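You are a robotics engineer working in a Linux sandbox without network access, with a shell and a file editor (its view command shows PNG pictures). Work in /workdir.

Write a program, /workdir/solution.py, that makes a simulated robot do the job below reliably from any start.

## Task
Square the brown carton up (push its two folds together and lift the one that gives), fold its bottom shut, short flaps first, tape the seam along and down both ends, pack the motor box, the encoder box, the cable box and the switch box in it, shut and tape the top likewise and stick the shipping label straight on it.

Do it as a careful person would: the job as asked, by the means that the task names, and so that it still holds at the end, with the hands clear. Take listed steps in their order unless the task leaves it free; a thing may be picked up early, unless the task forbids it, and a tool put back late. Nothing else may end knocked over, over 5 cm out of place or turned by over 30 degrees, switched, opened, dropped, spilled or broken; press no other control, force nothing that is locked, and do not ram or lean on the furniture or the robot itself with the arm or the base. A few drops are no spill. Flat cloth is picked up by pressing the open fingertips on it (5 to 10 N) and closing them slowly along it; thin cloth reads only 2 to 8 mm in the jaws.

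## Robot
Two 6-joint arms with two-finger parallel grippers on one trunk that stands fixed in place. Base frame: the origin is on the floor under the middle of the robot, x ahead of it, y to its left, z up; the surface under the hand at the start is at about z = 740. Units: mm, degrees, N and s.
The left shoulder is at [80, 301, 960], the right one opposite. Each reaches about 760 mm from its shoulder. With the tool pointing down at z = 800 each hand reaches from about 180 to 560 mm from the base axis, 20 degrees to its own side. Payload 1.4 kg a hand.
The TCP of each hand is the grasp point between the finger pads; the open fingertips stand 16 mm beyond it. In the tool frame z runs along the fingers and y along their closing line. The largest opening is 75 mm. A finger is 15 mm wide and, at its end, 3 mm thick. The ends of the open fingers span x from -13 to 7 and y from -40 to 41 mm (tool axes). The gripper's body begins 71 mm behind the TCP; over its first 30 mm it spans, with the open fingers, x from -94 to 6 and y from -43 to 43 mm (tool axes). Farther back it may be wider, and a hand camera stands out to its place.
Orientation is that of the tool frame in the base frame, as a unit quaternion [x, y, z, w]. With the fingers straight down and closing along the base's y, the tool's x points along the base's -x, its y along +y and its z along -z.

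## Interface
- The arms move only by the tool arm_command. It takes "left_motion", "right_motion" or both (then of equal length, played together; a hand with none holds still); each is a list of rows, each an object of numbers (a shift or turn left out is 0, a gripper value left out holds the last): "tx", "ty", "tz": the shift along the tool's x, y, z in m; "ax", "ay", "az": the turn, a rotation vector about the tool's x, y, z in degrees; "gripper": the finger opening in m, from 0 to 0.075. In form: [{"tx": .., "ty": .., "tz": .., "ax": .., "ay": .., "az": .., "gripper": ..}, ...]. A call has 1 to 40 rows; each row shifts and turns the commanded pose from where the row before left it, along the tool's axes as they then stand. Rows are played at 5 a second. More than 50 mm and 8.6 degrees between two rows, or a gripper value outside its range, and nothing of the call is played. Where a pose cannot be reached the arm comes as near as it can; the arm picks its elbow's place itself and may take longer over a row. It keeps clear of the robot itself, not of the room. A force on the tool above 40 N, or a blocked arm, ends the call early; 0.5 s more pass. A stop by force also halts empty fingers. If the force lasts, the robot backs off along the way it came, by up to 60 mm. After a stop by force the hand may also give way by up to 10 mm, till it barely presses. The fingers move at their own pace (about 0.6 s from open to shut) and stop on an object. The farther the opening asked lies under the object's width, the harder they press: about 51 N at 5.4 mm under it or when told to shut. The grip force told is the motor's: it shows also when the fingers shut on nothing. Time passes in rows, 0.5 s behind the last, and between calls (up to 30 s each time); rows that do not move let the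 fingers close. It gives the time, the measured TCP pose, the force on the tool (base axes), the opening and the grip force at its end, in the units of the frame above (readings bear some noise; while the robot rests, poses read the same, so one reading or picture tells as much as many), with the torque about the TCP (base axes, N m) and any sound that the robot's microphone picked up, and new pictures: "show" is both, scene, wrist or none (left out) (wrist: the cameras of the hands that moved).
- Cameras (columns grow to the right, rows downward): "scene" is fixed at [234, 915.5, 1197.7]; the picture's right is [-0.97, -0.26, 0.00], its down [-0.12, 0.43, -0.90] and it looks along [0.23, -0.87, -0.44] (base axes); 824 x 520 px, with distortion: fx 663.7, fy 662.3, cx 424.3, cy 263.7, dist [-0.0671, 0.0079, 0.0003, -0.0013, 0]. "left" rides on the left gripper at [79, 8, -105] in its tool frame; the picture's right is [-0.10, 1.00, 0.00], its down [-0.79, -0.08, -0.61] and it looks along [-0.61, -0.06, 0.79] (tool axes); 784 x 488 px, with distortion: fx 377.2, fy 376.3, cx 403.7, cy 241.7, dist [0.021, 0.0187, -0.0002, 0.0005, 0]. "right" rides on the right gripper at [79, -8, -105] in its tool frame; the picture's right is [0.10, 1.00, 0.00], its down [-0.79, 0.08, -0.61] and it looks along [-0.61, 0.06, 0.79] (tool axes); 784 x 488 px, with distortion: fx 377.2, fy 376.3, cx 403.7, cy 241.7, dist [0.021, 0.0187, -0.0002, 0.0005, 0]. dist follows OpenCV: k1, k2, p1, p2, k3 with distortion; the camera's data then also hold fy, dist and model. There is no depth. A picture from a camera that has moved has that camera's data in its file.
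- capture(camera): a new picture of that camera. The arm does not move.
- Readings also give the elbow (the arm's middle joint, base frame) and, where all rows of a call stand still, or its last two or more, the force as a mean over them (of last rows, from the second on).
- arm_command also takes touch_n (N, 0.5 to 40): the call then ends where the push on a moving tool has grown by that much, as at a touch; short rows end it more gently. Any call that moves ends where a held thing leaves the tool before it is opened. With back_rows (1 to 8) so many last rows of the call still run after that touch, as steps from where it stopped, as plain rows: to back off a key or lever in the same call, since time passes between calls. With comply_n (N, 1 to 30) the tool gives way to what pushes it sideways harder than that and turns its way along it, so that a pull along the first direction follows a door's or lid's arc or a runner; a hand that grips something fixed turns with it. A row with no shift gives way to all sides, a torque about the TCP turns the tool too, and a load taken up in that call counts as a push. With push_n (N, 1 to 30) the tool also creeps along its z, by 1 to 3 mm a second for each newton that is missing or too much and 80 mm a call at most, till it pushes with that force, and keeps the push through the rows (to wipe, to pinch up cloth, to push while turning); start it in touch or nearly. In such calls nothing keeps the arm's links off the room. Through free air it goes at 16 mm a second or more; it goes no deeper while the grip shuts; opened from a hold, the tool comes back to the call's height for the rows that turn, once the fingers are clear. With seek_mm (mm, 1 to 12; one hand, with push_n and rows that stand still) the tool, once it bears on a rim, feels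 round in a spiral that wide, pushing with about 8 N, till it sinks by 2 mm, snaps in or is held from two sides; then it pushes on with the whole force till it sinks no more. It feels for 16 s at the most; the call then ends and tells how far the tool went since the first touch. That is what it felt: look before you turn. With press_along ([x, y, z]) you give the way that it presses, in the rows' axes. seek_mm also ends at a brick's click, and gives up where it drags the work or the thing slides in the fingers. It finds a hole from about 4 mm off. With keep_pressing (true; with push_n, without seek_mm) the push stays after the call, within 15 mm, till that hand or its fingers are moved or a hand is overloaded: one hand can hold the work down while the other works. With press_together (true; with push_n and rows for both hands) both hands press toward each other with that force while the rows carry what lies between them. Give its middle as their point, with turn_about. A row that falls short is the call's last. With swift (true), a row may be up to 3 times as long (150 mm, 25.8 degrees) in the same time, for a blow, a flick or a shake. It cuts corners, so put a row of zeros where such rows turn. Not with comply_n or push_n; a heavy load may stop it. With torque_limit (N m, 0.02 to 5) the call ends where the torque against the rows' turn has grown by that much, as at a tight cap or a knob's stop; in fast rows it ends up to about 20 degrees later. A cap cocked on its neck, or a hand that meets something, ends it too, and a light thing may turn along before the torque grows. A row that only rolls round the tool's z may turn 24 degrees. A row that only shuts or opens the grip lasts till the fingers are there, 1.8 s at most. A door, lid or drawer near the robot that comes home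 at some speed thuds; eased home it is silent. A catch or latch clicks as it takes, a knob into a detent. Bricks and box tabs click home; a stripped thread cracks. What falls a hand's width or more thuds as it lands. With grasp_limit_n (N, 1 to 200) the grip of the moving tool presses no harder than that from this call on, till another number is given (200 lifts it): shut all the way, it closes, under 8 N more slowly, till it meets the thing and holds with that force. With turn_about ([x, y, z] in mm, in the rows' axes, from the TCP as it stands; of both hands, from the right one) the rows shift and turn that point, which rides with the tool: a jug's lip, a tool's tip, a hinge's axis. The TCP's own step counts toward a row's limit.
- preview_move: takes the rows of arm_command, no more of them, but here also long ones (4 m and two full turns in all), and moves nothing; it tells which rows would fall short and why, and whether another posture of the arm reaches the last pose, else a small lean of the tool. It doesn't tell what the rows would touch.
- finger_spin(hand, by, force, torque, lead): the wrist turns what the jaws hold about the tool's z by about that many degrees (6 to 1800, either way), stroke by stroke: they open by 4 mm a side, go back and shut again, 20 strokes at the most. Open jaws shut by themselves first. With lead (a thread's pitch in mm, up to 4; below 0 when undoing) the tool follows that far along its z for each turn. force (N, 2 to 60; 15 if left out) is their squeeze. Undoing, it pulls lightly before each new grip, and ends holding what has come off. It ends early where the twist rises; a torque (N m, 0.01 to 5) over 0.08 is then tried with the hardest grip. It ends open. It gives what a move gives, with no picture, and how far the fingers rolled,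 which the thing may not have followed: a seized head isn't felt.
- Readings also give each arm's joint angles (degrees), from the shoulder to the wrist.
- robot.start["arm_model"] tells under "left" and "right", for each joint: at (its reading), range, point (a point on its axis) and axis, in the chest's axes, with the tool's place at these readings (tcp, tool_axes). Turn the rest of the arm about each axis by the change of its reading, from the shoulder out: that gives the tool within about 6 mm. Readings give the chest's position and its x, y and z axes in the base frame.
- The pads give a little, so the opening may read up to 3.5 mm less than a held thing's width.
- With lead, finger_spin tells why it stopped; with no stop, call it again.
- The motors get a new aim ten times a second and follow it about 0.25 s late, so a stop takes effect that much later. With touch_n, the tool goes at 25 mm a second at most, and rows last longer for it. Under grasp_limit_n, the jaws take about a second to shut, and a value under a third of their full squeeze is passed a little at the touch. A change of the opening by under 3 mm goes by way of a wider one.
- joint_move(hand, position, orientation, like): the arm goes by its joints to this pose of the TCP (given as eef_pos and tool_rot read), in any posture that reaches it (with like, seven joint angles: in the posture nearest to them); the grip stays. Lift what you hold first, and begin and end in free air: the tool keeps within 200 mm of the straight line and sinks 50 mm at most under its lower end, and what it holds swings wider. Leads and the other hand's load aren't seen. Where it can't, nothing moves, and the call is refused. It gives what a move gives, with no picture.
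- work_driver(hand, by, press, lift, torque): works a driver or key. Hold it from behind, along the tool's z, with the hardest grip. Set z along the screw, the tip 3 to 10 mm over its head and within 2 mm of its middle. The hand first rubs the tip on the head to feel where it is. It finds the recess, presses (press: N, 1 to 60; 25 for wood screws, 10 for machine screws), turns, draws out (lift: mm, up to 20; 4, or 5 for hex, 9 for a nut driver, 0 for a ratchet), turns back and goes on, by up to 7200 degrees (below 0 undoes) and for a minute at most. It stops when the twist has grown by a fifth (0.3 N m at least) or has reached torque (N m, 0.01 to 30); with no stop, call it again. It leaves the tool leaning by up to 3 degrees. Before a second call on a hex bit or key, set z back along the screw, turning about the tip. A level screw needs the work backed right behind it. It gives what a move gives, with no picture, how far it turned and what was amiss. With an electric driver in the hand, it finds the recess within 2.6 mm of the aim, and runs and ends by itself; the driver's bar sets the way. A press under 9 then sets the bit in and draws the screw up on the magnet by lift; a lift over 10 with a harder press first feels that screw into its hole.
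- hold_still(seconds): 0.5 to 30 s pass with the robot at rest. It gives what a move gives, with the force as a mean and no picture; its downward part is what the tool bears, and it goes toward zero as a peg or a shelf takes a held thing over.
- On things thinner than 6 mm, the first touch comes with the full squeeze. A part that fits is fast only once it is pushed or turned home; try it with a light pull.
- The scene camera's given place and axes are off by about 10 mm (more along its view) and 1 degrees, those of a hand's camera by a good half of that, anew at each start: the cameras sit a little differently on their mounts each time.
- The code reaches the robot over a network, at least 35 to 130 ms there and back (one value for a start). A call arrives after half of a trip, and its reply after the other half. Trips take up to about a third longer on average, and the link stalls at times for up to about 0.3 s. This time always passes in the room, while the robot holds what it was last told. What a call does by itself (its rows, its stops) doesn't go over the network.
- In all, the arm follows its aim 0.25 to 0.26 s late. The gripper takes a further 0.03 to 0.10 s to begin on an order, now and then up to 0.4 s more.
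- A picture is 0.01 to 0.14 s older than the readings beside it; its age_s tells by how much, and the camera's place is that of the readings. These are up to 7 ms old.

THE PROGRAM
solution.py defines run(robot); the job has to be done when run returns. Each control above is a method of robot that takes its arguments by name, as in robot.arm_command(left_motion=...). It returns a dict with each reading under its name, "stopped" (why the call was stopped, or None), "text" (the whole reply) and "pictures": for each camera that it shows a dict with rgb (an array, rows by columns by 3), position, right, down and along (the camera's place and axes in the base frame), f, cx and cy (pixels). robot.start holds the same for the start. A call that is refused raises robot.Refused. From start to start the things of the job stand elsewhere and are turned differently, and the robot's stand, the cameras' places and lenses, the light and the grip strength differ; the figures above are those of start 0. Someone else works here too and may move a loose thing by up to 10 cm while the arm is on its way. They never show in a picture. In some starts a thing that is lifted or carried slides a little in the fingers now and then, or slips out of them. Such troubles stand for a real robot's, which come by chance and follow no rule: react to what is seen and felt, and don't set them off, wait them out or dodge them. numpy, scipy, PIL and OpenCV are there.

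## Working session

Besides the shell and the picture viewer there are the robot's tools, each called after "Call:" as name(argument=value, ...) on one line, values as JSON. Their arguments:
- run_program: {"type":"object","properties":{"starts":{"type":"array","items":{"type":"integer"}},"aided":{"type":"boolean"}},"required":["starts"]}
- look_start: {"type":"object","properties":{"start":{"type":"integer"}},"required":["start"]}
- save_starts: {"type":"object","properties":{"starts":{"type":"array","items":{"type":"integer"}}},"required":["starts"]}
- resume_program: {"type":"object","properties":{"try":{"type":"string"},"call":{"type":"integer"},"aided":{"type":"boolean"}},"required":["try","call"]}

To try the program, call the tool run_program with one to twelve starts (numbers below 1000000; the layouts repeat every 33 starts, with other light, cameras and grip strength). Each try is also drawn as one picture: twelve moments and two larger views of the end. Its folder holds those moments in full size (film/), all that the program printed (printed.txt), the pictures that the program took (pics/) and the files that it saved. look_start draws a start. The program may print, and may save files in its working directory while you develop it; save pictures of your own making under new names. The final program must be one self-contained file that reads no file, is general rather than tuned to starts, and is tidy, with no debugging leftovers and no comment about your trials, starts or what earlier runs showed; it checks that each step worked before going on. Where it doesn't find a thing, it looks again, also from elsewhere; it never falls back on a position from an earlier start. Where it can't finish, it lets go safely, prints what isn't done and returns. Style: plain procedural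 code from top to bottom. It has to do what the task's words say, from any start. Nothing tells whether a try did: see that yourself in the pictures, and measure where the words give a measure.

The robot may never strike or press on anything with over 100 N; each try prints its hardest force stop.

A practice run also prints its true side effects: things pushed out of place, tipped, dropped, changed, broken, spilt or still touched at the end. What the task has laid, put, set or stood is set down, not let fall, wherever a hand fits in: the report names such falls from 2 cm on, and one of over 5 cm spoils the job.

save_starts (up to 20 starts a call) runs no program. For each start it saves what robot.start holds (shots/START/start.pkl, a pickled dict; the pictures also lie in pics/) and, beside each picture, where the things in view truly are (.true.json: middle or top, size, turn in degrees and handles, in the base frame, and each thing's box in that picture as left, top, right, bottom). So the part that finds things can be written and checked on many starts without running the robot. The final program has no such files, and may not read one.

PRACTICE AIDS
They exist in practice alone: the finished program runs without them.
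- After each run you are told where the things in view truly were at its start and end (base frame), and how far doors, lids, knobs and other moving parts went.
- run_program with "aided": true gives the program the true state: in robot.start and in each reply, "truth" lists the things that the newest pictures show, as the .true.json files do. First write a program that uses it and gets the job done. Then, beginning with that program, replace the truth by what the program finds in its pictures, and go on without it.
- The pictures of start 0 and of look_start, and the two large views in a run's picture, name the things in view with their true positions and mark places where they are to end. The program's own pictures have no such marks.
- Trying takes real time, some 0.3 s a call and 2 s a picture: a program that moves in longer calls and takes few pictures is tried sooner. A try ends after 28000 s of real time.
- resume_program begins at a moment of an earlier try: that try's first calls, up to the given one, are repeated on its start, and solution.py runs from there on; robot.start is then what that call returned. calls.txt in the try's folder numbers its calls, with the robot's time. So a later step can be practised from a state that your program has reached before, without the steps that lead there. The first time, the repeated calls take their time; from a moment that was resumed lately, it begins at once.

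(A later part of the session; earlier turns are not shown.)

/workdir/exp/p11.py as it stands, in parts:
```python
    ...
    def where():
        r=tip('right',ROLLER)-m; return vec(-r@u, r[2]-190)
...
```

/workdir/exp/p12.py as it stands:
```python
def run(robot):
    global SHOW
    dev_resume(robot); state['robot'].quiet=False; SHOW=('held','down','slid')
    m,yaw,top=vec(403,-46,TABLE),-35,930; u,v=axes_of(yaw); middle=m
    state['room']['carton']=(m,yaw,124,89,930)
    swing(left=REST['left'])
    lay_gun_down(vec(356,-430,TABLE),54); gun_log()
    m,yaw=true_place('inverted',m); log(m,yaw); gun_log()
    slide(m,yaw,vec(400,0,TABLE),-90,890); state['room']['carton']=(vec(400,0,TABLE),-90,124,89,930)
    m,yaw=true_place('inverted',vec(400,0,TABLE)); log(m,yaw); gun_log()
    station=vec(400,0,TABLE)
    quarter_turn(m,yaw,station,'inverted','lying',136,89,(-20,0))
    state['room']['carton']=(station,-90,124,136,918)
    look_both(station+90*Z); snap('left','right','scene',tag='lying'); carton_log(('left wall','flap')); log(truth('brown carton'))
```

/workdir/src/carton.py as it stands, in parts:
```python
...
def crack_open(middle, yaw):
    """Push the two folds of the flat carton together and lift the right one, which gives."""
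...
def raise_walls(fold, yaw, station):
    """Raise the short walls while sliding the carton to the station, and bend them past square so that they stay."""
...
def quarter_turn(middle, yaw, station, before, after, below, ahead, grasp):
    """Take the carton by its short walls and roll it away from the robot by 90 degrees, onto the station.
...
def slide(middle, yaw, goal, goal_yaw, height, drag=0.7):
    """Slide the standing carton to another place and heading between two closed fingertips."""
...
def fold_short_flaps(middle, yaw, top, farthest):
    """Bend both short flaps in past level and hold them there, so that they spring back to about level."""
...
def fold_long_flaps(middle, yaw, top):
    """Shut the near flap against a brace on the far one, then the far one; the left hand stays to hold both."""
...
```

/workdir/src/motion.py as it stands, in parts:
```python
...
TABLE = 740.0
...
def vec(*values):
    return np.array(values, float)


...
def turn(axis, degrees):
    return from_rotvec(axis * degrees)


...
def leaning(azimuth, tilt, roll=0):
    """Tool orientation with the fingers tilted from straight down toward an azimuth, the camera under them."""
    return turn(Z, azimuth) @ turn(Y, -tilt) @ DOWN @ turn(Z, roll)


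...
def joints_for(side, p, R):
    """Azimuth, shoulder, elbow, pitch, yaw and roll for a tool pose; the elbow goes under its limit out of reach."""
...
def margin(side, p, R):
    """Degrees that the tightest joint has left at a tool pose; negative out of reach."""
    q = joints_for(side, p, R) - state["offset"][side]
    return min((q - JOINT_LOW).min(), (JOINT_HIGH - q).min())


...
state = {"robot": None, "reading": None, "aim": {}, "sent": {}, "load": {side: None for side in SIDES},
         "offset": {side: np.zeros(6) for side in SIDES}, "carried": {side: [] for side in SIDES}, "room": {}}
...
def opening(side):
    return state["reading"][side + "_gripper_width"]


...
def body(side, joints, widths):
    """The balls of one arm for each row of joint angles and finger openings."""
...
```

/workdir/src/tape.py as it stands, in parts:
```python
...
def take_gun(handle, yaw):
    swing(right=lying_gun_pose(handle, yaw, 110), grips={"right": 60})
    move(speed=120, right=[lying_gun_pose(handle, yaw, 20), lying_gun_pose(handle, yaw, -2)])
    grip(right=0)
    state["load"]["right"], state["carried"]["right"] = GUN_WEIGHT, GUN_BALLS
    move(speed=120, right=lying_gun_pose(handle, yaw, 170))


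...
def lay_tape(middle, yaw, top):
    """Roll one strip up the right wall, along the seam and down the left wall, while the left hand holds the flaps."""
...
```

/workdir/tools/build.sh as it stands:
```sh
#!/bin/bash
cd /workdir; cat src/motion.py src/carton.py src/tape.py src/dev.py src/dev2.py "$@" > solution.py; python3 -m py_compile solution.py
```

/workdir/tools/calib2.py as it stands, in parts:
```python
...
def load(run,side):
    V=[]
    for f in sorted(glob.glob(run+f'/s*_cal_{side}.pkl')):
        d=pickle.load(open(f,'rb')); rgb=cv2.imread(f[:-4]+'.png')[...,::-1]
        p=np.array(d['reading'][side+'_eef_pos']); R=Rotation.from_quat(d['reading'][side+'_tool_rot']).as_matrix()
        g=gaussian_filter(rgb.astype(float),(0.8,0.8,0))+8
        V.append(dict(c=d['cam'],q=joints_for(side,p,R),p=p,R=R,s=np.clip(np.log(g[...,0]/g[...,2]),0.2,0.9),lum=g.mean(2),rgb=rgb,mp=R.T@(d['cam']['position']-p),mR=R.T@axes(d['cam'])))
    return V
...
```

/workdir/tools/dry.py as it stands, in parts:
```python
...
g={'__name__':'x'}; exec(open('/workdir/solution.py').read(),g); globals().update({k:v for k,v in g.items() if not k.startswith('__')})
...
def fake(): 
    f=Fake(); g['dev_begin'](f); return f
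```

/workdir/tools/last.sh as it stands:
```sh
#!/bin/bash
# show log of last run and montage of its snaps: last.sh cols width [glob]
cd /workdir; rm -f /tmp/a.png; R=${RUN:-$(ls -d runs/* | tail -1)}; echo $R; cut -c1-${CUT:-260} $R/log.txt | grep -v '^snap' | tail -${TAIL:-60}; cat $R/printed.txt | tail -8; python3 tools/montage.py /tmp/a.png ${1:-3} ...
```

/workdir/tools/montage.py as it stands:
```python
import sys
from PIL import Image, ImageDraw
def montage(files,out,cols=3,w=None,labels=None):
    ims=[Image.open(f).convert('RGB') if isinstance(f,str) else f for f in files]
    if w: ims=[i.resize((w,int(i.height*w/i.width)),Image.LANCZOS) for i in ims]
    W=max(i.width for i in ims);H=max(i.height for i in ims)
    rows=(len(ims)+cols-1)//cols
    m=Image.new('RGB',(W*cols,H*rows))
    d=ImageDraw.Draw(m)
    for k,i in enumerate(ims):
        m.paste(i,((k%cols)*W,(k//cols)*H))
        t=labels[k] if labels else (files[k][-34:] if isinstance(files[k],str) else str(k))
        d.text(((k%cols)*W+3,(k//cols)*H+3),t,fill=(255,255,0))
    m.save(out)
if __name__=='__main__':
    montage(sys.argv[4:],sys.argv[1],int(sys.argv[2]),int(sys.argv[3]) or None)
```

Call:
resume_program(try="062_start4", call=112, aided=true)

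```text
start 4: the program ran to its end; ended at 260 s after 32 calls; force stops 0; side effects: none; picture: runs/063_start4/film.png
truly, at the start (base frame, mm): brown carton middle [430.0, 105.0, 742.0], turned -90.0 degrees; motor box middle [492.0, 329.0, 760.0], turned -51.0 degrees; brown carton inside top [385.0, 105.0, 828.0], turned -90.0 degrees; encoder box middle [512.0, 459.0, 757.0], turned -89.0 degrees; cable box middle [634.0, 184.0, 754.0], turned -118.0 degrees; switch box middle [625.0, 440.0, 755.0], turned 146.0 degrees; shipping label middle [625.0, -335.0, 815.0], turned -90.0 degrees; tennis ball middle [360.0, 500.0, 777.0], turned -90.0 degrees; brown carton back bottom flap middle [336.0, -65.0, 752.0], turned to 0.0 degrees (shut 90.0, open 0.0); brown carton right bottom flap middle [340.0, -100.0, 745.0], turned to -0.0 degrees (shut 90.0, open 0.0); white dish middle [360.0, 500.0, 751.0], turned -90.0 degrees; brown carton back wall middle [430.0, -65.0, 752.0], turned to 178.0 degrees (shut 90.0, open 0.0); brown carton front bottom flap middle [336.0, 105.0, 742.0], turned to 0.0 degrees (shut 90.0, open 0.0); brown carton right wall middle [430.0, -100.0, 745.0], turned to 2.0 degrees (shut 90.0, open 0.0); blue shorts middle [26.0, 643.0, 766.0], its own corners (two of the hem, then the upper outer ends) [[76.0, 628.0, 741.0], [-6.0, 598.0, 741.0], [-17.0, 655.0, 761.0], [-9.0, 674.0, 741.0]], the middle of its top edge [-56.0, 623.0, 759.0], 28% lying open; brown carton left bottom flap middle [340.0, 140.0, 749.0], turned to 0.0 degrees (shut 90.0, open 0.0)
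truly, at the end (base frame, mm): brown carton middle [384.0, 2.0, 915.0], turned -89.0 degrees; encoder box middle [512.0, 459.0, 757.0], turned -89.0 degrees; cable box middle [634.0, 184.0, 754.0], turned -118.0 degrees; switch box middle [625.0, 440.0, 755.0], turned 146.0 degrees; shipping label middle [625.0, -335.0, 815.0], turned -90.0 degrees; brown carton right top flap middle [296.0, -124.0, 829.0], turned to -0.0 degrees (shut 90.0, open 0.0); brown carton left top flap middle [293.0, 120.0, 828.0], turned to 0.0 degrees (shut 90.0, open 0.0); brown carton front top flap middle [291.0, 1.0, 915.0], turned to 0.9 degrees (shut 90.0, open 0.0); brown carton left wall middle [383.0, 121.0, 828.0], turned to 87.8 degrees (shut 90.0, open 0.0); brown carton right wall middle [386.0, -123.0, 828.0], turned to 87.8 degrees (shut 90.0, open 0.0); brown carton left bottom flap middle [430.0, 78.0, 830.0], turned to 90.0 degrees (shut 90.0, open 0.0); brown carton right bottom flap middle [432.0, -79.0, 827.0], turned to 90.0 degrees (shut 90.0, open 0.0); brown carton front bottom flap middle [435.0, 3.0, 872.0], turned to 90.3 degrees (shut 90.0, open 0.0); red tape gun middle [399.0, -355.0, 769.0], turned 52.0 degrees; brown carton back top flap middle [291.0, -5.0, 742.0], turned to 0.3 degrees (shut 90.0, open 0.0); brown carton back bottom flap middle [435.0, -3.0, 785.0], turned to 90.2 degrees (shut 90.0, open 0.0)
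truly, parts that move: brown carton back bottom flap turns from 90 (shut) to 0 (open) degrees: 0 at the start, 0 to 90.4 on the way, 90.2 at the end; brown carton right bottom flap turns from 90 (shut) to 0 (open) degrees: -0 at the start, -0 to 91.7 on the way, 90 at the end; brown carton back wall turns from 90 (shut) to 0 (open) degrees: 178 at the start, 92.2 to 178 on the way, 92.2 at the end; brown carton front bottom flap turns from 90 (shut) to 0 (open) degrees: 0 at the start, 0 to 90.4 on the way, 90.3 at the end; brown carton right wall turns from 90 (shut) to 0 (open) degrees: 2 at the start, 2 to 87.8 on the way, 87.8 at the end; brown carton left bottom flap turns from 90 (shut) to 0 (open) degrees: 0 at the start, 0 to 92.5 on the way, 90 at the end; brown carton left wall turns from 90 (shut) to 0 (open) degrees: 87.8 at the start, 87.8 to 87.8 on the way, 87.8 at the end; brown carton left top flap turns from 90 (shut) to 0 (open) degrees: 0 at the start, 0 to 0 on the way, 0 at the end
```

```bash
cd /workdir; CUT=190 TAIL=50 tools/last.sh 4 450
```

```text
runs/063_start4
resumed /workdir/runs/062_start4/states.pkl 112
#113 t=191.6 rt=6  L[ 293.1  330.9 1042.3] e[3.1 0.9 2.3] F[ 1.6 -0.5  1.7] w0.0 
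#114 t=200.2 rt=28  R[ 383.8 -395.8  929.9] e[ 1.4 -2.2 -0.1] F[ 3.2 -1.4 -3.3] w21.8 
#115 t=202.2 rt=35  R[ 383.9 -394.5  776.6] e[ 1.4 -1.   0.6] F[ 0.1 -0.3 -1.8] w21.8 
#116 t=203.3 rt=38  R[ 384.8 -394.8  761.7] e[ 2.4 -1.2  2.7] F[ 0.5 -1.2 -2.1] w21.8 
#117 t=204.1 rt=40  R[ 383.8 -393.9  760.4] e[ 1.3 -0.3  2.4] F[-0.8  1.2  1.2] w21.8 
#118 t=205.2 rt=43  R[ 382.7 -393.7  758.7] e[ 0.2 -0.1  0.7] F[ 0.6 -0.6  0.6] w59.8 
#119 t=206.4 rt=45  R[ 381.9 -392.   867.1] e[-0.5  1.6 -2.9] F[-0.1  0.3 -2.1] w59.8 
   TRUE {'name': 'red tape gun', 'centre': [401.0, -336.0, 769.0], 'yaw': 54.0, 'tilt': 0, 'foot_top_z': [740.0, 798.0], 'handles': [[361.0, -422.0, 769.0]]}
#120 t=215.0 rt=62  L[ 282.7  185.4 1069.7] e[-1.   2.4  0.8] F[-0.2  1.8 -0.8] w74.9 R[ 284.3 -276.  1066. ] e[ 0.7 -1.1 -2.9] F[-0.3 -1.2  1.3] w74.9 
   TRUE c[353.0, -117.0, 876.0] yaw-35.0 tilt90 babo=90.3 bato=0.2 frbo=90.3 frto=1.7 lebo=91.0 leto=0.0 lewa=87.8 ribo=91.7
[402.9 -45.7 740. ] -35.0
   TRUE {'name': 'red tape gun', 'centre': [401.0, -336.0, 769.0], 'yaw': 54.0, 'tilt': 0, 'foot_top_z': [740.0, 798.0], 'handles': [[361.0, -422.0, 769.0]]}
#124 t=221.5 rt=78  L[270.1  47.2 904.2] e[0.5 1.8 3.7] F[-0.2 -0.4  0. ] w0.0 R[ 529.4 -147.3  897.7] e[ 0.3 -2.8  0. ] F[-0.8  0.   0.6] w0.0 
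#125 t=223.2 rt=82  L[295.5  24.3 908.8] e[-23.   15.1 -22.2] F[-5.2  3.6  0.6] w0.0 R[ 509.6 -129.8  893.7] e[ 33.9 -19.1  -6.9] F[ 8.4 -3.8 -0.2] w0.0 
#126 t=227.0 rt=90  L[400.3 133.  902.3] e[  0.5  20.2 -10. ] F[-5.2  4.5 -1. ] w0.0 R[ 386.6 -128.4  893.1] e[  3.9 -20.9 -14.6] F[ 1.6 -5.  -0.8] w0.0 
   TRUE c[309.0, 5.0, 877.0] yaw-91.0 tilt90 lewa=87.8
#128 t=228.5 rt=95  L[400.5 160.1 901.5] e[2.4 0.6 1. ] F[ 2.6 -0.4 -0.7] w0.0 R[ 393.4 -157.2  897.1] e[ 1.9  0.9 -0.6] F[0.4 0.9 0.3] w0.0 
#129 t=232.2 rt=101  L[ 282.   231.3 1071.6] e[1.4 2.3 2.6] F[1.  0.1 1.1] w74.5 R[ 280.5 -229.5 1066.8] e[-0.1 -0.5 -2.2] F[-1.4  0.3 -2.9] w75.1 
   TRUE c[308.0, 6.0, 876.0] yaw-91.0 tilt90 babo=90.3 frbo=90.3 lebo=90.5 leto=0.0 lewa=87.8 ribo=91.6 rito=-0.0
[395.    4.5 740. ] -91.0
   TRUE {'name': 'red tape gun', 'centre': [401.0, -336.0, 769.0], 'yaw': 54.0, 'tilt': 0, 'foot_top_z': [740.0, 798.0], 'handles': [[361.0, -422.0, 769.0]]}
#133 t=238.3 rt=116  L[377.2 199.4 939.7] e[0.6 0.1 2.7] F[-1.   0.   0.7] w74.5 R[ 369.9 -188.8  936.7] e[ 0.1  0.8 -0.3] F[-1.5  1.6  1.5] w75.1 
#134 t=239.4 rt=118  L[376.4 173.5 881.4] e[0.2 1.2 4.4] F[-1.1  1.5  2.8] w74.5 R[ 372.2 -163.   877.6] e[ 1.8 -0.4  0.6] F[ 0.5 -1.6  3.1] w75.1 
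#135 t=240.7 rt=121  L[370.3 143.2 884.1] e[3.6 8.3 2.4] F[-0.7  4.7 -1.4] w74.3 R[ 372.4 -134.1  881.3] e[ 9.9 -8.8 -0.9] F[ 0.8 -6.1 -1.6] w75.1 
   TRUE c[313.0, 5.0, 877.0] yaw-89.0 tilt90 lewa=87.8
#137 t=246.4 rt=137  L[397.3 139.3 876.5] e[-3.  10.9 -3.7] F[-3.2  3.4  0.6] w74.5 R[ 401.4 -137.   871.3] e[ 1.1 -8.6 -8.9] F[ 3.4 -6.  -1.5] w75.1 
#138 t=247.9 rt=141  L[397.  139.4 859.3] e[-3.3 11.   4.1] F[-1.9  5.9  2.6] w74.7 R[ 404.9 -137.1  861.4] e[ 4.5 -8.7  6.3] F[-0.1 -6.1  4.5] w74.9 
   TRUE c[386.0, 2.0, 916.0] yaw-89.0 tilt179 lewa=87.8
#140 t=250.8 rt=150  L[399.1 230.5 939.9] e[-0.3  1.  -1. ] F[ 2.3  1.7 -0.7] w74.5 R[ 398.6 -228.6  938.6] e[-0.9  1.  -2.4] F[ 0.7  0.2 -1.3] w75.1 
#141 t=259.5 rt=169  L[ 288.5  212.7 1052.7] e[0.1 1.  1.5] F[2.5 0.1 2. ] w74.5 R[ 288.4 -211.8 1049.6] e[ 0.1 -0.1 -1.7] F[1.4 0.6 2.2] w75.1 
   TRUE c[384.0, 2.0, 915.0] yaw-89.0 tilt180 babo=90.2 bato=0.3 frbo=90.3 frto=0.9 lebo=90.0 leto=0.0 lewa=87.8 ribo=90.0 rito=-0.0
{'name': 'brown carton', 'centre': [384.0, 2.0, 915.0], 'size': [240.0, 101.0, 4.0], 'yaw': -89.0, 'tilt': 180, 'foot_top_z': [914.0, 917.0]}
```

View /tmp/a.png

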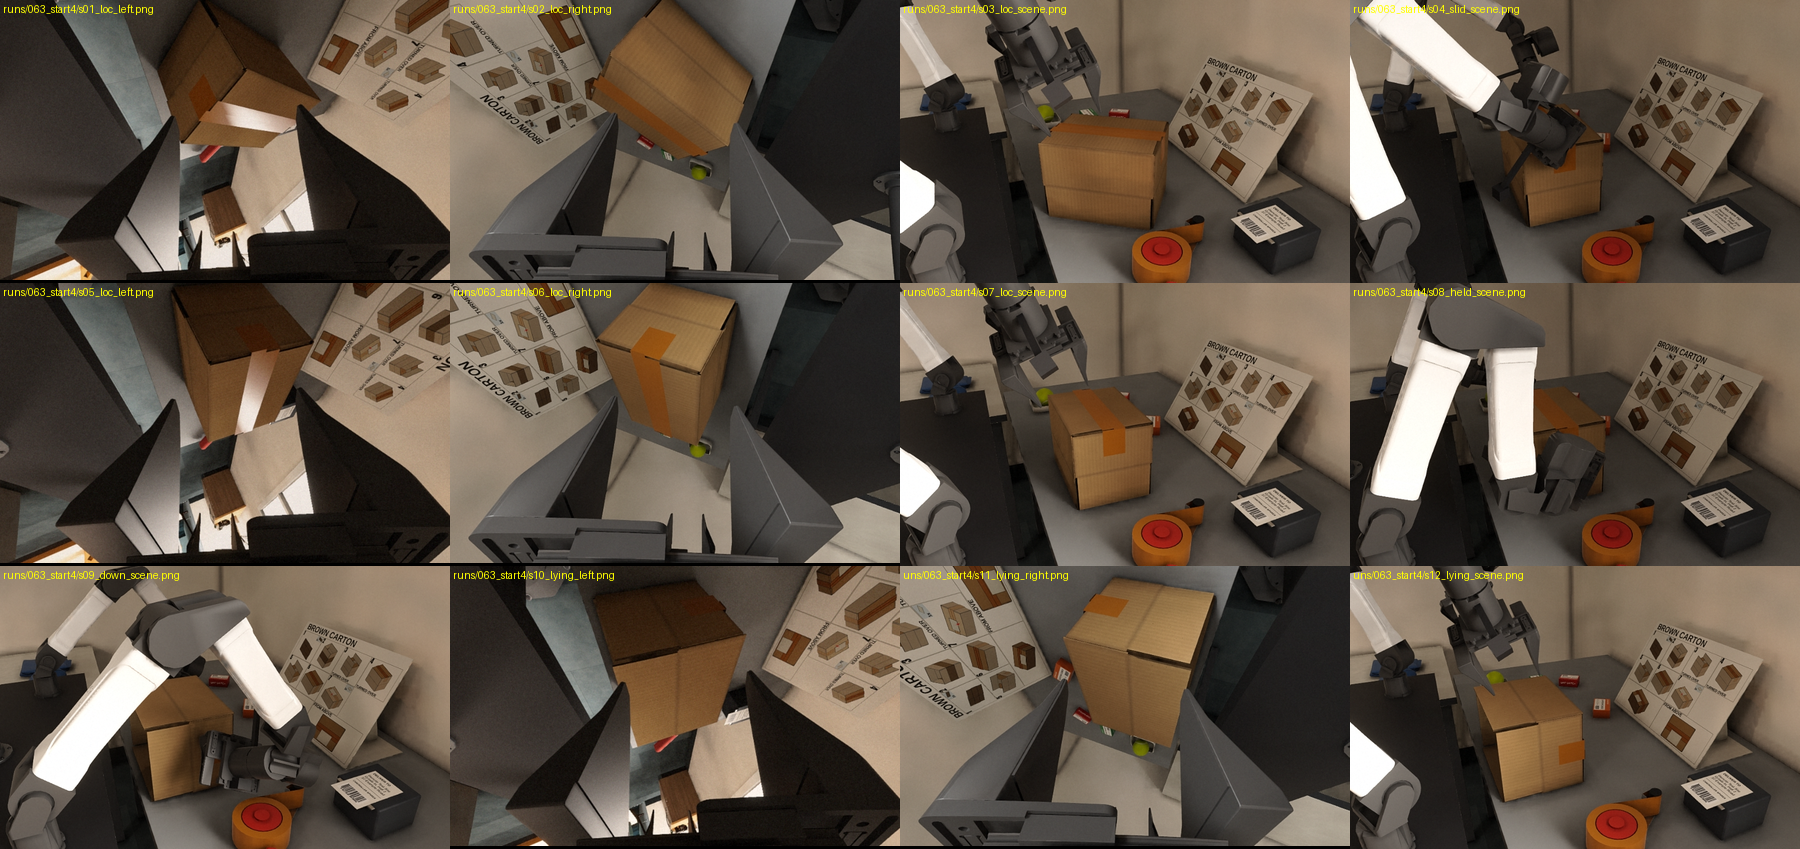

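```bash
cd /workdir
python3 - <<'EOF'
import json,glob,numpy as np
for f in sorted(glob.glob('shots/4/pics/*.true.json'))[:1]:
    for t in json.load(open(f)):
        if 'inside' in t['name'] or 'box' in t['name'] or 'label' in t['name']: print(t)
import pickle
for f in sorted(glob.glob('runs/063_start4/s*.pkl'))[-6::3]:
    d=pickle.load(open(f,'rb'))
    for t in d['truth']:
        if 'inside' in t['name']: print(f,t)
EOF
cat tools/tops.py | head -40
```

```text
from calib import *
from camfit import fit
tiles=[]
for i in range(33):
    s=pickle.load(open(f'../shots/{i}/start.pkl','rb')); c=s['pictures']['scene']
    x,n,e=fit(c,json.load(open(f'../shots/{i}/pics/000_scene.true.json'))['things'])
    if e>1.2: x=x*0
    pos=c['position']+x[:3]; R=Rotation.from_rotvec(x[3:]).as_matrix()@axes(c)
    gy,gx=np.meshgrid(np.arange(650,-650,-3.3),np.arange(900,50,-3.3))
    u=proj(c,np.c_[gx.ravel(),gy.ravel(),np.full(gx.size,745)],pos,R).astype(np.float32)
    o=cv2.remap(c['rgb'][...,::-1].copy(),u[:,0].reshape(gx.shape),u[:,1].reshape(gx.shape),cv2.INTER_LINEAR); o=(255*(o/255)**0.7).astype(np.uint8)
    for X_ in range(200,900,200):
        for Y_ in range(-600,601,200): cv2.drawMarker(o,(int((650-Y_)/3.3),int((900-X_)/3.3)),(255,255,0) if Y_==0 and X_==400 else (0,255,0),0,7)
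    cv2.putText(o,str(i),(3,14),0,0.55,(0,255,255),2); tiles.append(o)
tiles+= [tiles[0]*0]*2
cv2.imwrite('/tmp/a.png',np.vstack([np.hstack(tiles[r*5:r*5+5]) for r in range(7)]))Traceback (most recent call last):
  File "<stdin>", line 4, in <module>
TypeError: string indices must be integers, not 'str'
```

```bash
cd /workdir; python3 - <<'EOF'
import json,glob,numpy as np
for t in json.load(open('shots/4/pics/000_scene.true.json'))['things']:
    if 'inside' in t['name'] or 'box' in t['name'] or 'label' in t['name']: print(t)
import pickle
for f in sorted(glob.glob('runs/063_start4/s*.pkl'))[-6::3]:
    d=pickle.load(open(f,'rb'))
    for t in d['truth']:
        if 'inside' in t['name']: print(f,t)
# layouts
import matplotlib
EOF
python3 - <<'EOF'
import json,glob,numpy as np,cv2
tiles=[]
for i in range(33):
    T={}
    for c in ('scene','left','right'):
        for t in json.load(open(f'shots/{i}/pics/000_{c}.true.json'))['things']: T[t['name']]=t
    im=np.full((215,300,3),255,np.uint8); S=4
    P=lambda p:(int((600-p[1])/S),int((900-p[0])/S))
    def rect(c,yaw,l,w,col,th=1):
        a=np.radians(yaw); u=np.array([np.cos(a),np.sin(a)]); v=np.array([-u[1],u[0]])
        cv2.fillPoly(im,[np.array([P(np.array(c[:2])+s*l/2*u+t*w/2*v) for s,t in((1,1),(1,-1),(-1,-1),(-1,1))])],col) if th<0 else cv2.polylines(im,[np.array([P(np.array(c[:2])+s*l/2*u+t*w/2*v) for s,t in((1,1),(1,-1),(-1,-1),(-1,1))])],True,col,th)
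    cv2.circle(im,P((60,300)),int(490/S),(200,200,200),1)
    rect((400,0),-90,248,272,(0,200,255)); rect((405,-50),-37,248,178,(0,200,255))
    for n,t in T.items():
        c=t.get('centre') or t.get('top')
        if n.endswith(' box'): rect(c,t['yaw'],*t['size'][:2],{'m':(255,0,0),'e':(0,160,0),'c':(0,128,255),'s':(0,0,255)}[n[0]],-1)
        elif n=='brown carton':
            a=np.radians(t['yaw']); rect(np.array(c[:2])+85*np.array([np.cos(a),np.sin(a)]),t['yaw'],410,272,(40,80,130))
        elif 'carton' in n: pass
        elif 'gun' in n: rect(c,t['yaw'],310,120,(0,0,160))
        elif 'label' in n: rect(c,t['yaw'],120,150,(0,0,0))
        elif 'size' in t and c[2]<900: rect(c,t['yaw'],*t['size'][:2],(150,150,150))
    cv2.putText(im,str(i),(3,14),0,0.55,(0,0,0),2); im[:,-1]=0; im[-1]=0; tiles.append(im)
tiles+=[tiles[0]*0]*3
cv2.imwrite('/tmp/a.png',np.vstack([np.hstack(tiles[r*6:r*6+6]) for r in range(6)]))
EOF
```

```text
{'name': 'motor box', 'centre': [492.0, 329.0, 760.0], 'size': [100.0, 55.0, 40.0], 'yaw': -51.0, 'tilt': 0, 'foot_top_z': [740.0, 780.0], 'box': [325, 220, 387, 261]}
{'name': 'brown carton inside', 'top': [385.0, 105.0, 828.0], 'size': [228.0, 158.0], 'yaw': -90.0}
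{'name': 'encoder box', 'centre': [512.0, 459.0, 757.0], 'size': [75.0, 50.0, 35.0], 'yaw': -89.0, 'tilt': 0, 'foot_top_z': [740.0, 775.0], 'box': [328, 199, 363, 224]}
{'name': 'cable box', 'centre': [634.0, 184.0, 754.0], 'size': [85.0, 52.0, 28.0], 'yaw': -118.0, 'tilt': 0, 'foot_top_z': [740.0, 768.0], 'box': [445, 243, 477, 280]}
{'name': 'switch box', 'centre': [625.0, 440.0, 755.0], 'size': [70.0, 45.0, 30.0], 'yaw': 146.0, 'tilt': 0, 'foot_top_z': [740.0, 770.0], 'box': [382, 200, 420, 224]}
{'name': 'shipping label', 'centre': [625.0, -335.0, 815.0], 'size': [76.0, 114.0, 0.0], 'yaw': -90.0, 'tilt': 0, 'foot_top_z': [814.0, 816.0], 'box': [606, 376, 739, 447]}
runs/063_start4/s08_held_scene.pkl {'name': 'brown carton inside', 'top': [400.0, 6.0, 921.0], 'size': [228.0, 158.0], 'yaw': -89.0}Traceback (most recent call last):
  File "<stdin>", line 10, in <module>
ModuleNotFoundError: No module named 'matplotlib'
```

View /tmp/a.png

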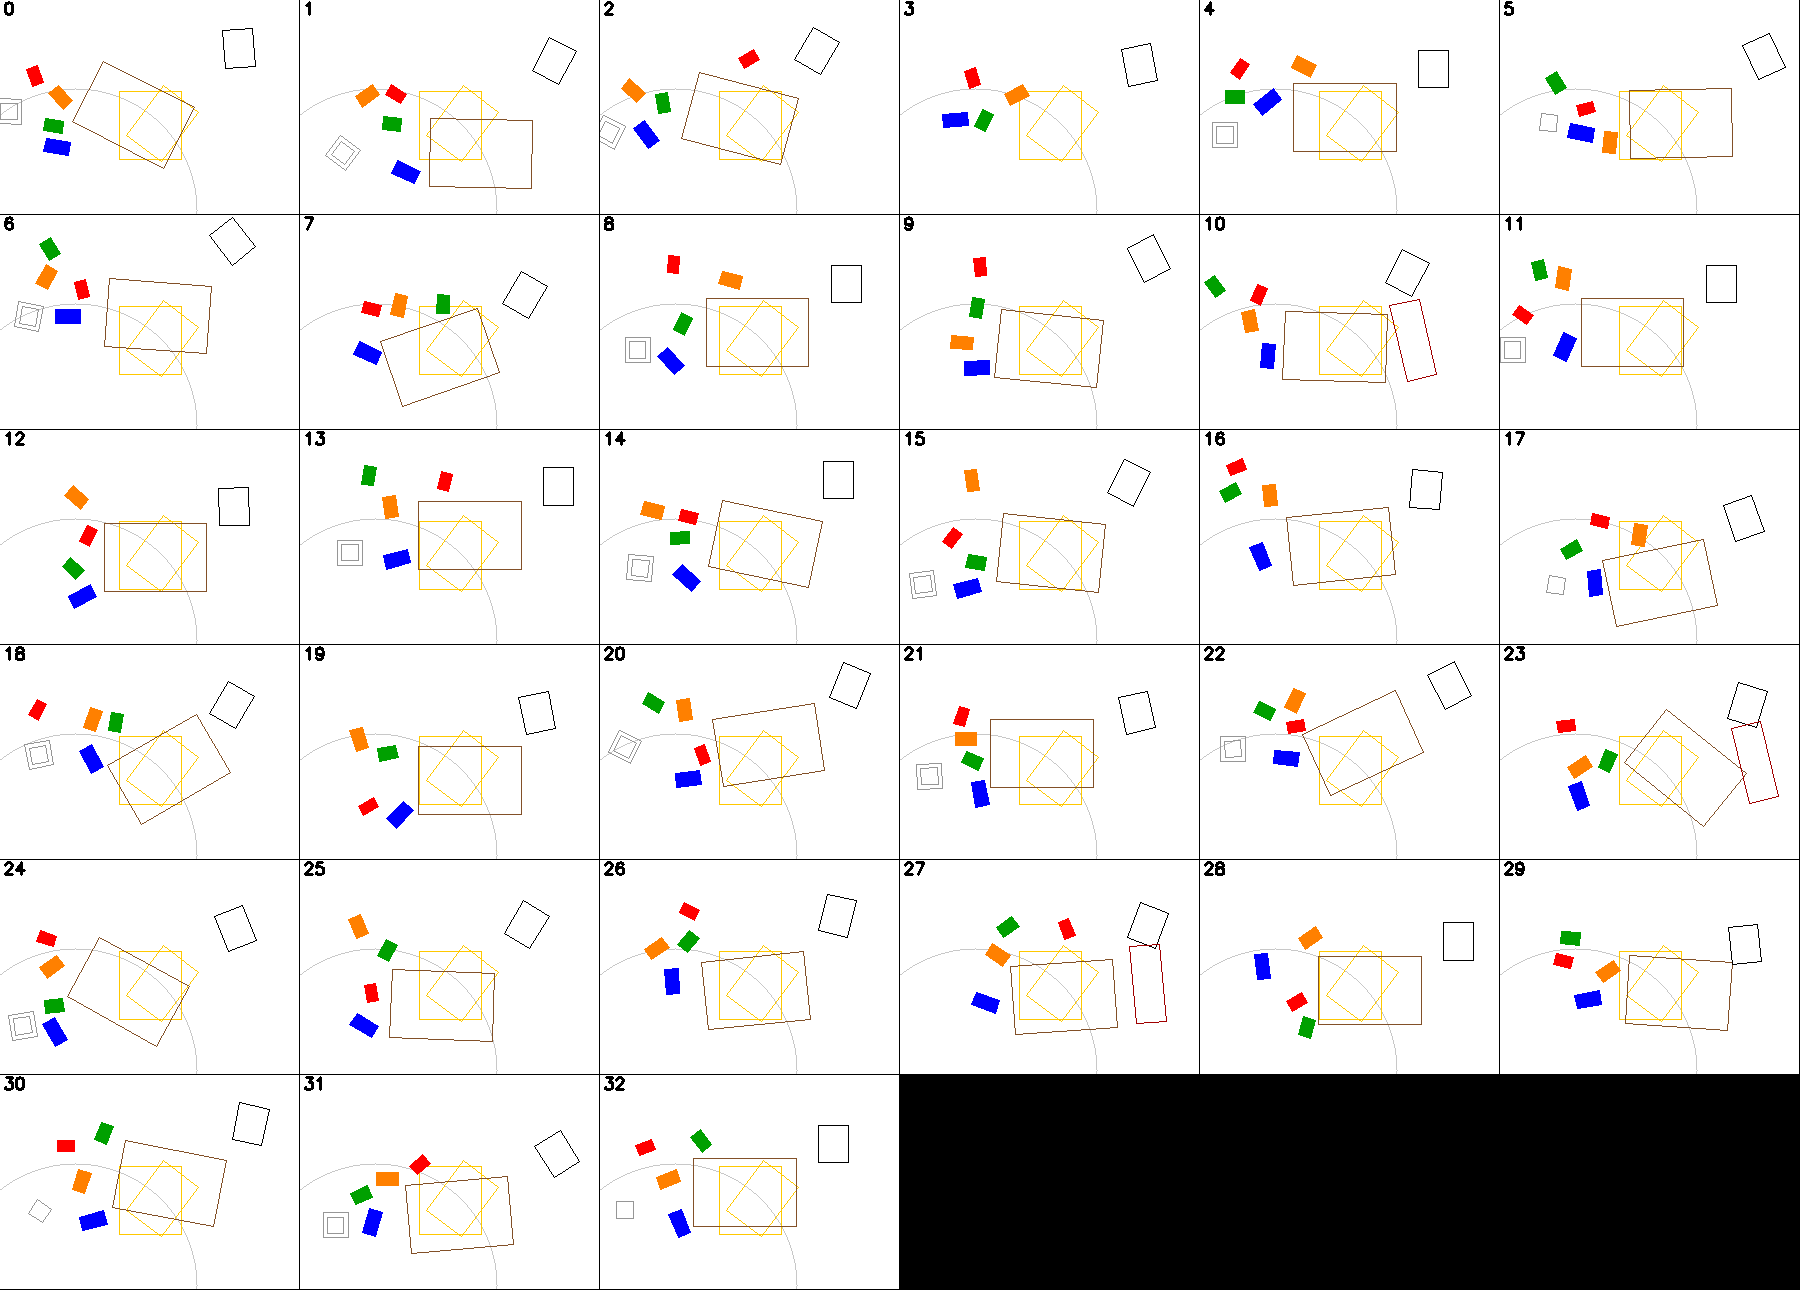

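```bash
cd /workdir; cat tools/dry.py; cat /tmp/d2.py; cat > /tmp/t1.py <<'EOF'
exec(open('src/motion.py').read()); np.set_printoptions(precision=0,suppress=True)
for st in ((400,0),(385,25),(380,60)):
    print(st)
    for U,tau in ((50,28),(-21,-15)):
        for V in (-36,0,36):
            print('  ',U,tau,V,[round(margin('left',vec(st[0]+V,st[1]-U,z),leaning(-90,tau))) for z in (770,830,900,975,1000)])
print('reach by tilt and azimuth offset')
for tau in (-15,0,15,28,40,48,60):
    o=[]
    for da in (0,20,40,60,90):
        r=max([r for r in range(300,800,5) if margin('left',vec(60+r,300,763),leaning(da,tau))>2 and margin('left',vec(60+r,300,810),leaning(da,tau))>2] or [0]); o.append(r)
    print(tau,o)
EOF
python3 /tmp/t1.py
```

```text
"""dry run of solution.py with a fake robot: reports low margins and row-limit errors"""
import sys,pickle,numpy as np,os
os.chdir('/tmp'); 
g={'__name__':'x'}; exec(open('/workdir/solution.py').read(),g); globals().update({k:v for k,v in g.items() if not k.startswith('__')})
class Fake:
    Refused=Exception
    def __init__(s):
        s.start=pickle.load(open('/workdir/shots/4/start.pkl','rb')); s.r=dict(s.start); s.t=0
        s.P={d:(np.array(s.r[d+'_eef_pos']),Rotation.from_quat(s.r[d+'_tool_rot']).as_matrix()) for d in SIDES}; s.trace=[]
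    def out(s):
        for d in SIDES:
            p,R=s.P[d]; q=joints_for(d,p,R); sg=SIGN[d]
            s.r.update({d+'_eef_pos':list(p),d+'_tool_rot':list(Rotation.from_matrix(R).as_quat()),d+'_joint angles':[-sg*q[0],q[1],0,q[2],q[3],90+sg*q[4],-sg*q[5]]})
        s.r.update(time=round(s.t,1),stopped=None,text=''); return dict(s.r)
    def arm_command(s,**k):
        n=0
        for d in SIDES:
            for r in k.get(d+'_motion',[]):
                p,R=s.P[d]; t=np.array([r['tx'],r['ty'],r['tz']])*1000; a=np.array([r['ax'],r['ay'],r['az']])
                if np.linalg.norm(t)>50 or np.linalg.norm(a)>8.6: print('ROW TOO LONG',d,t,a,p)
                s.P[d]=(p+R@t,R@from_rotvec(a))
                if 'gripper' in r: s.r[d+'_gripper_width']=r['gripper']*1000
            n=max(n,len(k.get(d+'_motion',[])))
        s.t+=n*0.2+0.6; return s.out()
    def hold_still(s,seconds): s.t+=seconds; return s.out()
g['log']=lambda *a: print(*a) if not str(a[0]).startswith('#') else None
g['dev']=lambda *a,**k: None
def fake(): 
    f=Fake(); g['dev_begin'](f); return f
exec(open('/workdir/tools/dry.py').read())
for cx in (390,425):
  for top in (930,848):
    print(cx,top)
    f=fake(); ts=vec(cx,-50,TABLE); st=vec(cx,0,TABLE); room=state['room']; room['feeder']=(vec(651,-335,0),-90,60,60,818)
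    room['carton']=(st,-90,124,89,top+82); look_both(st+100*Z)
    slide(st,-90,ts,-37,top-35); room['carton']=(ts,-37,124,89,top+82)
    look_both(ts+100*Z)
    h=vec(305,-389,TABLE); goal=vec(400,-345,TABLE)-turn(Z,55)@vec(94,18,0)
    shift_gun(h,10,goal,55)
    fold_long_flaps(ts,-37,top); t=f.t; room['carton']=(ts,-37,124,89,top)
    take_gun(goal,55); lay_tape(ts,-37,top); lay_gun_down(goal,55); print(f.t-t)
(400, 0)
   50 28 -36 [68, 57, 43, 27, 20]
   50 28 0 [62, 52, 38, 20, 13]
   50 28 36 [55, 45, 31, 9, -8]
   -21 -15 -36 [21, 12, -3, -27, -29]
   -21 -15 0 [14, 4, -18, -27, -36]
   -21 -15 36 [-4, -9, -23, -45, -55]
(385, 25)
   50 28 -36 [68, 60, 46, 30, 24]
   50 28 0 [66, 55, 42, 25, 19]
   50 28 36 [60, 50, 36, 18, 11]
   -21 -15 -36 [28, 19, 5, -13, -24]
   -21 -15 0 [23, 14, 0, -26, -29]
   -21 -15 36 [16, 7, -13, -25, -33]
(380, 60)
   50 28 -36 [63, 62, 47, 31, 25]
   50 28 0 [66, 57, 43, 27, 21]
   50 28 36 [63, 52, 38, 22, 15]
   -21 -15 -36 [34, 24, 11, -5, -12]
   -21 -15 0 [30, 21, 7, -11, -19]
   -21 -15 36 [25, 16, 2, -25, -28]
reach by tilt and azimuth offset
-15 [410, 415, 435, 465, 520]
0 [480, 485, 490, 500, 525]
15 [545, 545, 540, 535, 525]
28 [600, 595, 585, 560, 520]
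40 [650, 645, 620, 585, 510]
48 [680, 670, 645, 600, 500]
60 [720, 710, 675, 620, 0]
```

```bash
cd /workdir; tools/build.sh exp/p12.py; cat > /tmp/d3.py <<'EOF'
exec(open('/workdir/tools/dry.py').read())
rec=[]; tag=['']
_p=g['play']
def play2(paths,grips=None,**o):
    if sys._getframe(1).f_code.co_name!='swing':
        for s,path in paths.items():
            q=np.array([joints_for(s,*p) for p in path]); w=(grips or {}).get(s,opening(s))
            b,r=body(s,q,np.full(len(q),w)); rec.append((tag[0],b.reshape(-1,3),np.tile(r,len(q))))
    return _p(paths,grips,**o)
g['play']=play2
f=fake(); st=vec(400,0,TABLE); ts=vec(405,-50,TABLE); room=state['room']
def T(t): tag[0]=t
T('square'); fold=crack_open(vec(400,-85,TABLE),-90); raise_walls(fold,-90,st)
T('turn1'); quarter_turn(st,-90,st,'lying','inverted',89,136,(0,20))
T('turn2'); quarter_turn(st,-90,st,'inverted','lying',136,89,(-20,0))
T('turn3'); quarter_turn(st,-90,vec(385,25,TABLE),'lying','upright',89,54,(-30,25))
T('topshort'); st=vec(385,25,TABLE); fold_short_flaps(st,-90,848,126)
T('slide'); slide(st,-90,ts,-37,815)
T('long'); fold_long_flaps(ts,-37,848)
h=vec(305,-389,TABLE); goal=vec(400,-345,TABLE)-turn(Z,55)@vec(94,18,0)
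T('gun'); take_gun(goal,55); T('tape'); lay_tape(ts,-37,848)
tiles=[]
for t in ('square','turn1','turn2','turn3','topshort','slide','long','tape'):
    gy,gx=np.meshgrid(np.arange(450,-450,-2.5),np.arange(750,150,-2.5)); H=np.full(gx.shape,999.)
    for tt,b,r in rec:
        if tt!=t: continue
        for p,rr in zip(b,r):
            if p[2]-rr<815:
                d2=rr**2-(gx-p[0])**2-(gy-p[1])**2; H=np.minimum(H,np.where(d2>0,p[2]-np.sqrt(abs(d2)),999))
    im=np.full((*gx.shape,3),255,np.uint8); im[H<815]=(200,255,200); im[H<800]=(0,220,255); im[H<783]=(0,0,255); im[H<745]=(0,0,0)
    for X_ in range(200,751,100): im[int((750-X_)/2.5),::3]=128
    for Y_ in range(-400,401,100): im[::3,int((450-Y_)/2.5)]=128 if Y_ else 0
    cv2.putText(im,f'{t} {H.min():.0f}',(3,14),0,0.55,(0,0,0),2); im[:,-1]=0; im[-1]=0; tiles.append(im)
cv2.imwrite('/tmp/a.png',np.vstack([np.hstack(tiles[r*4:r*4+4]) for r in range(2)]))
EOF
python3 /tmp/d3.py
```

```text
   PLAN fold_long_flaps 0.0s gap -13 l:platform ends -13 l:platform, 104 l:platform
```

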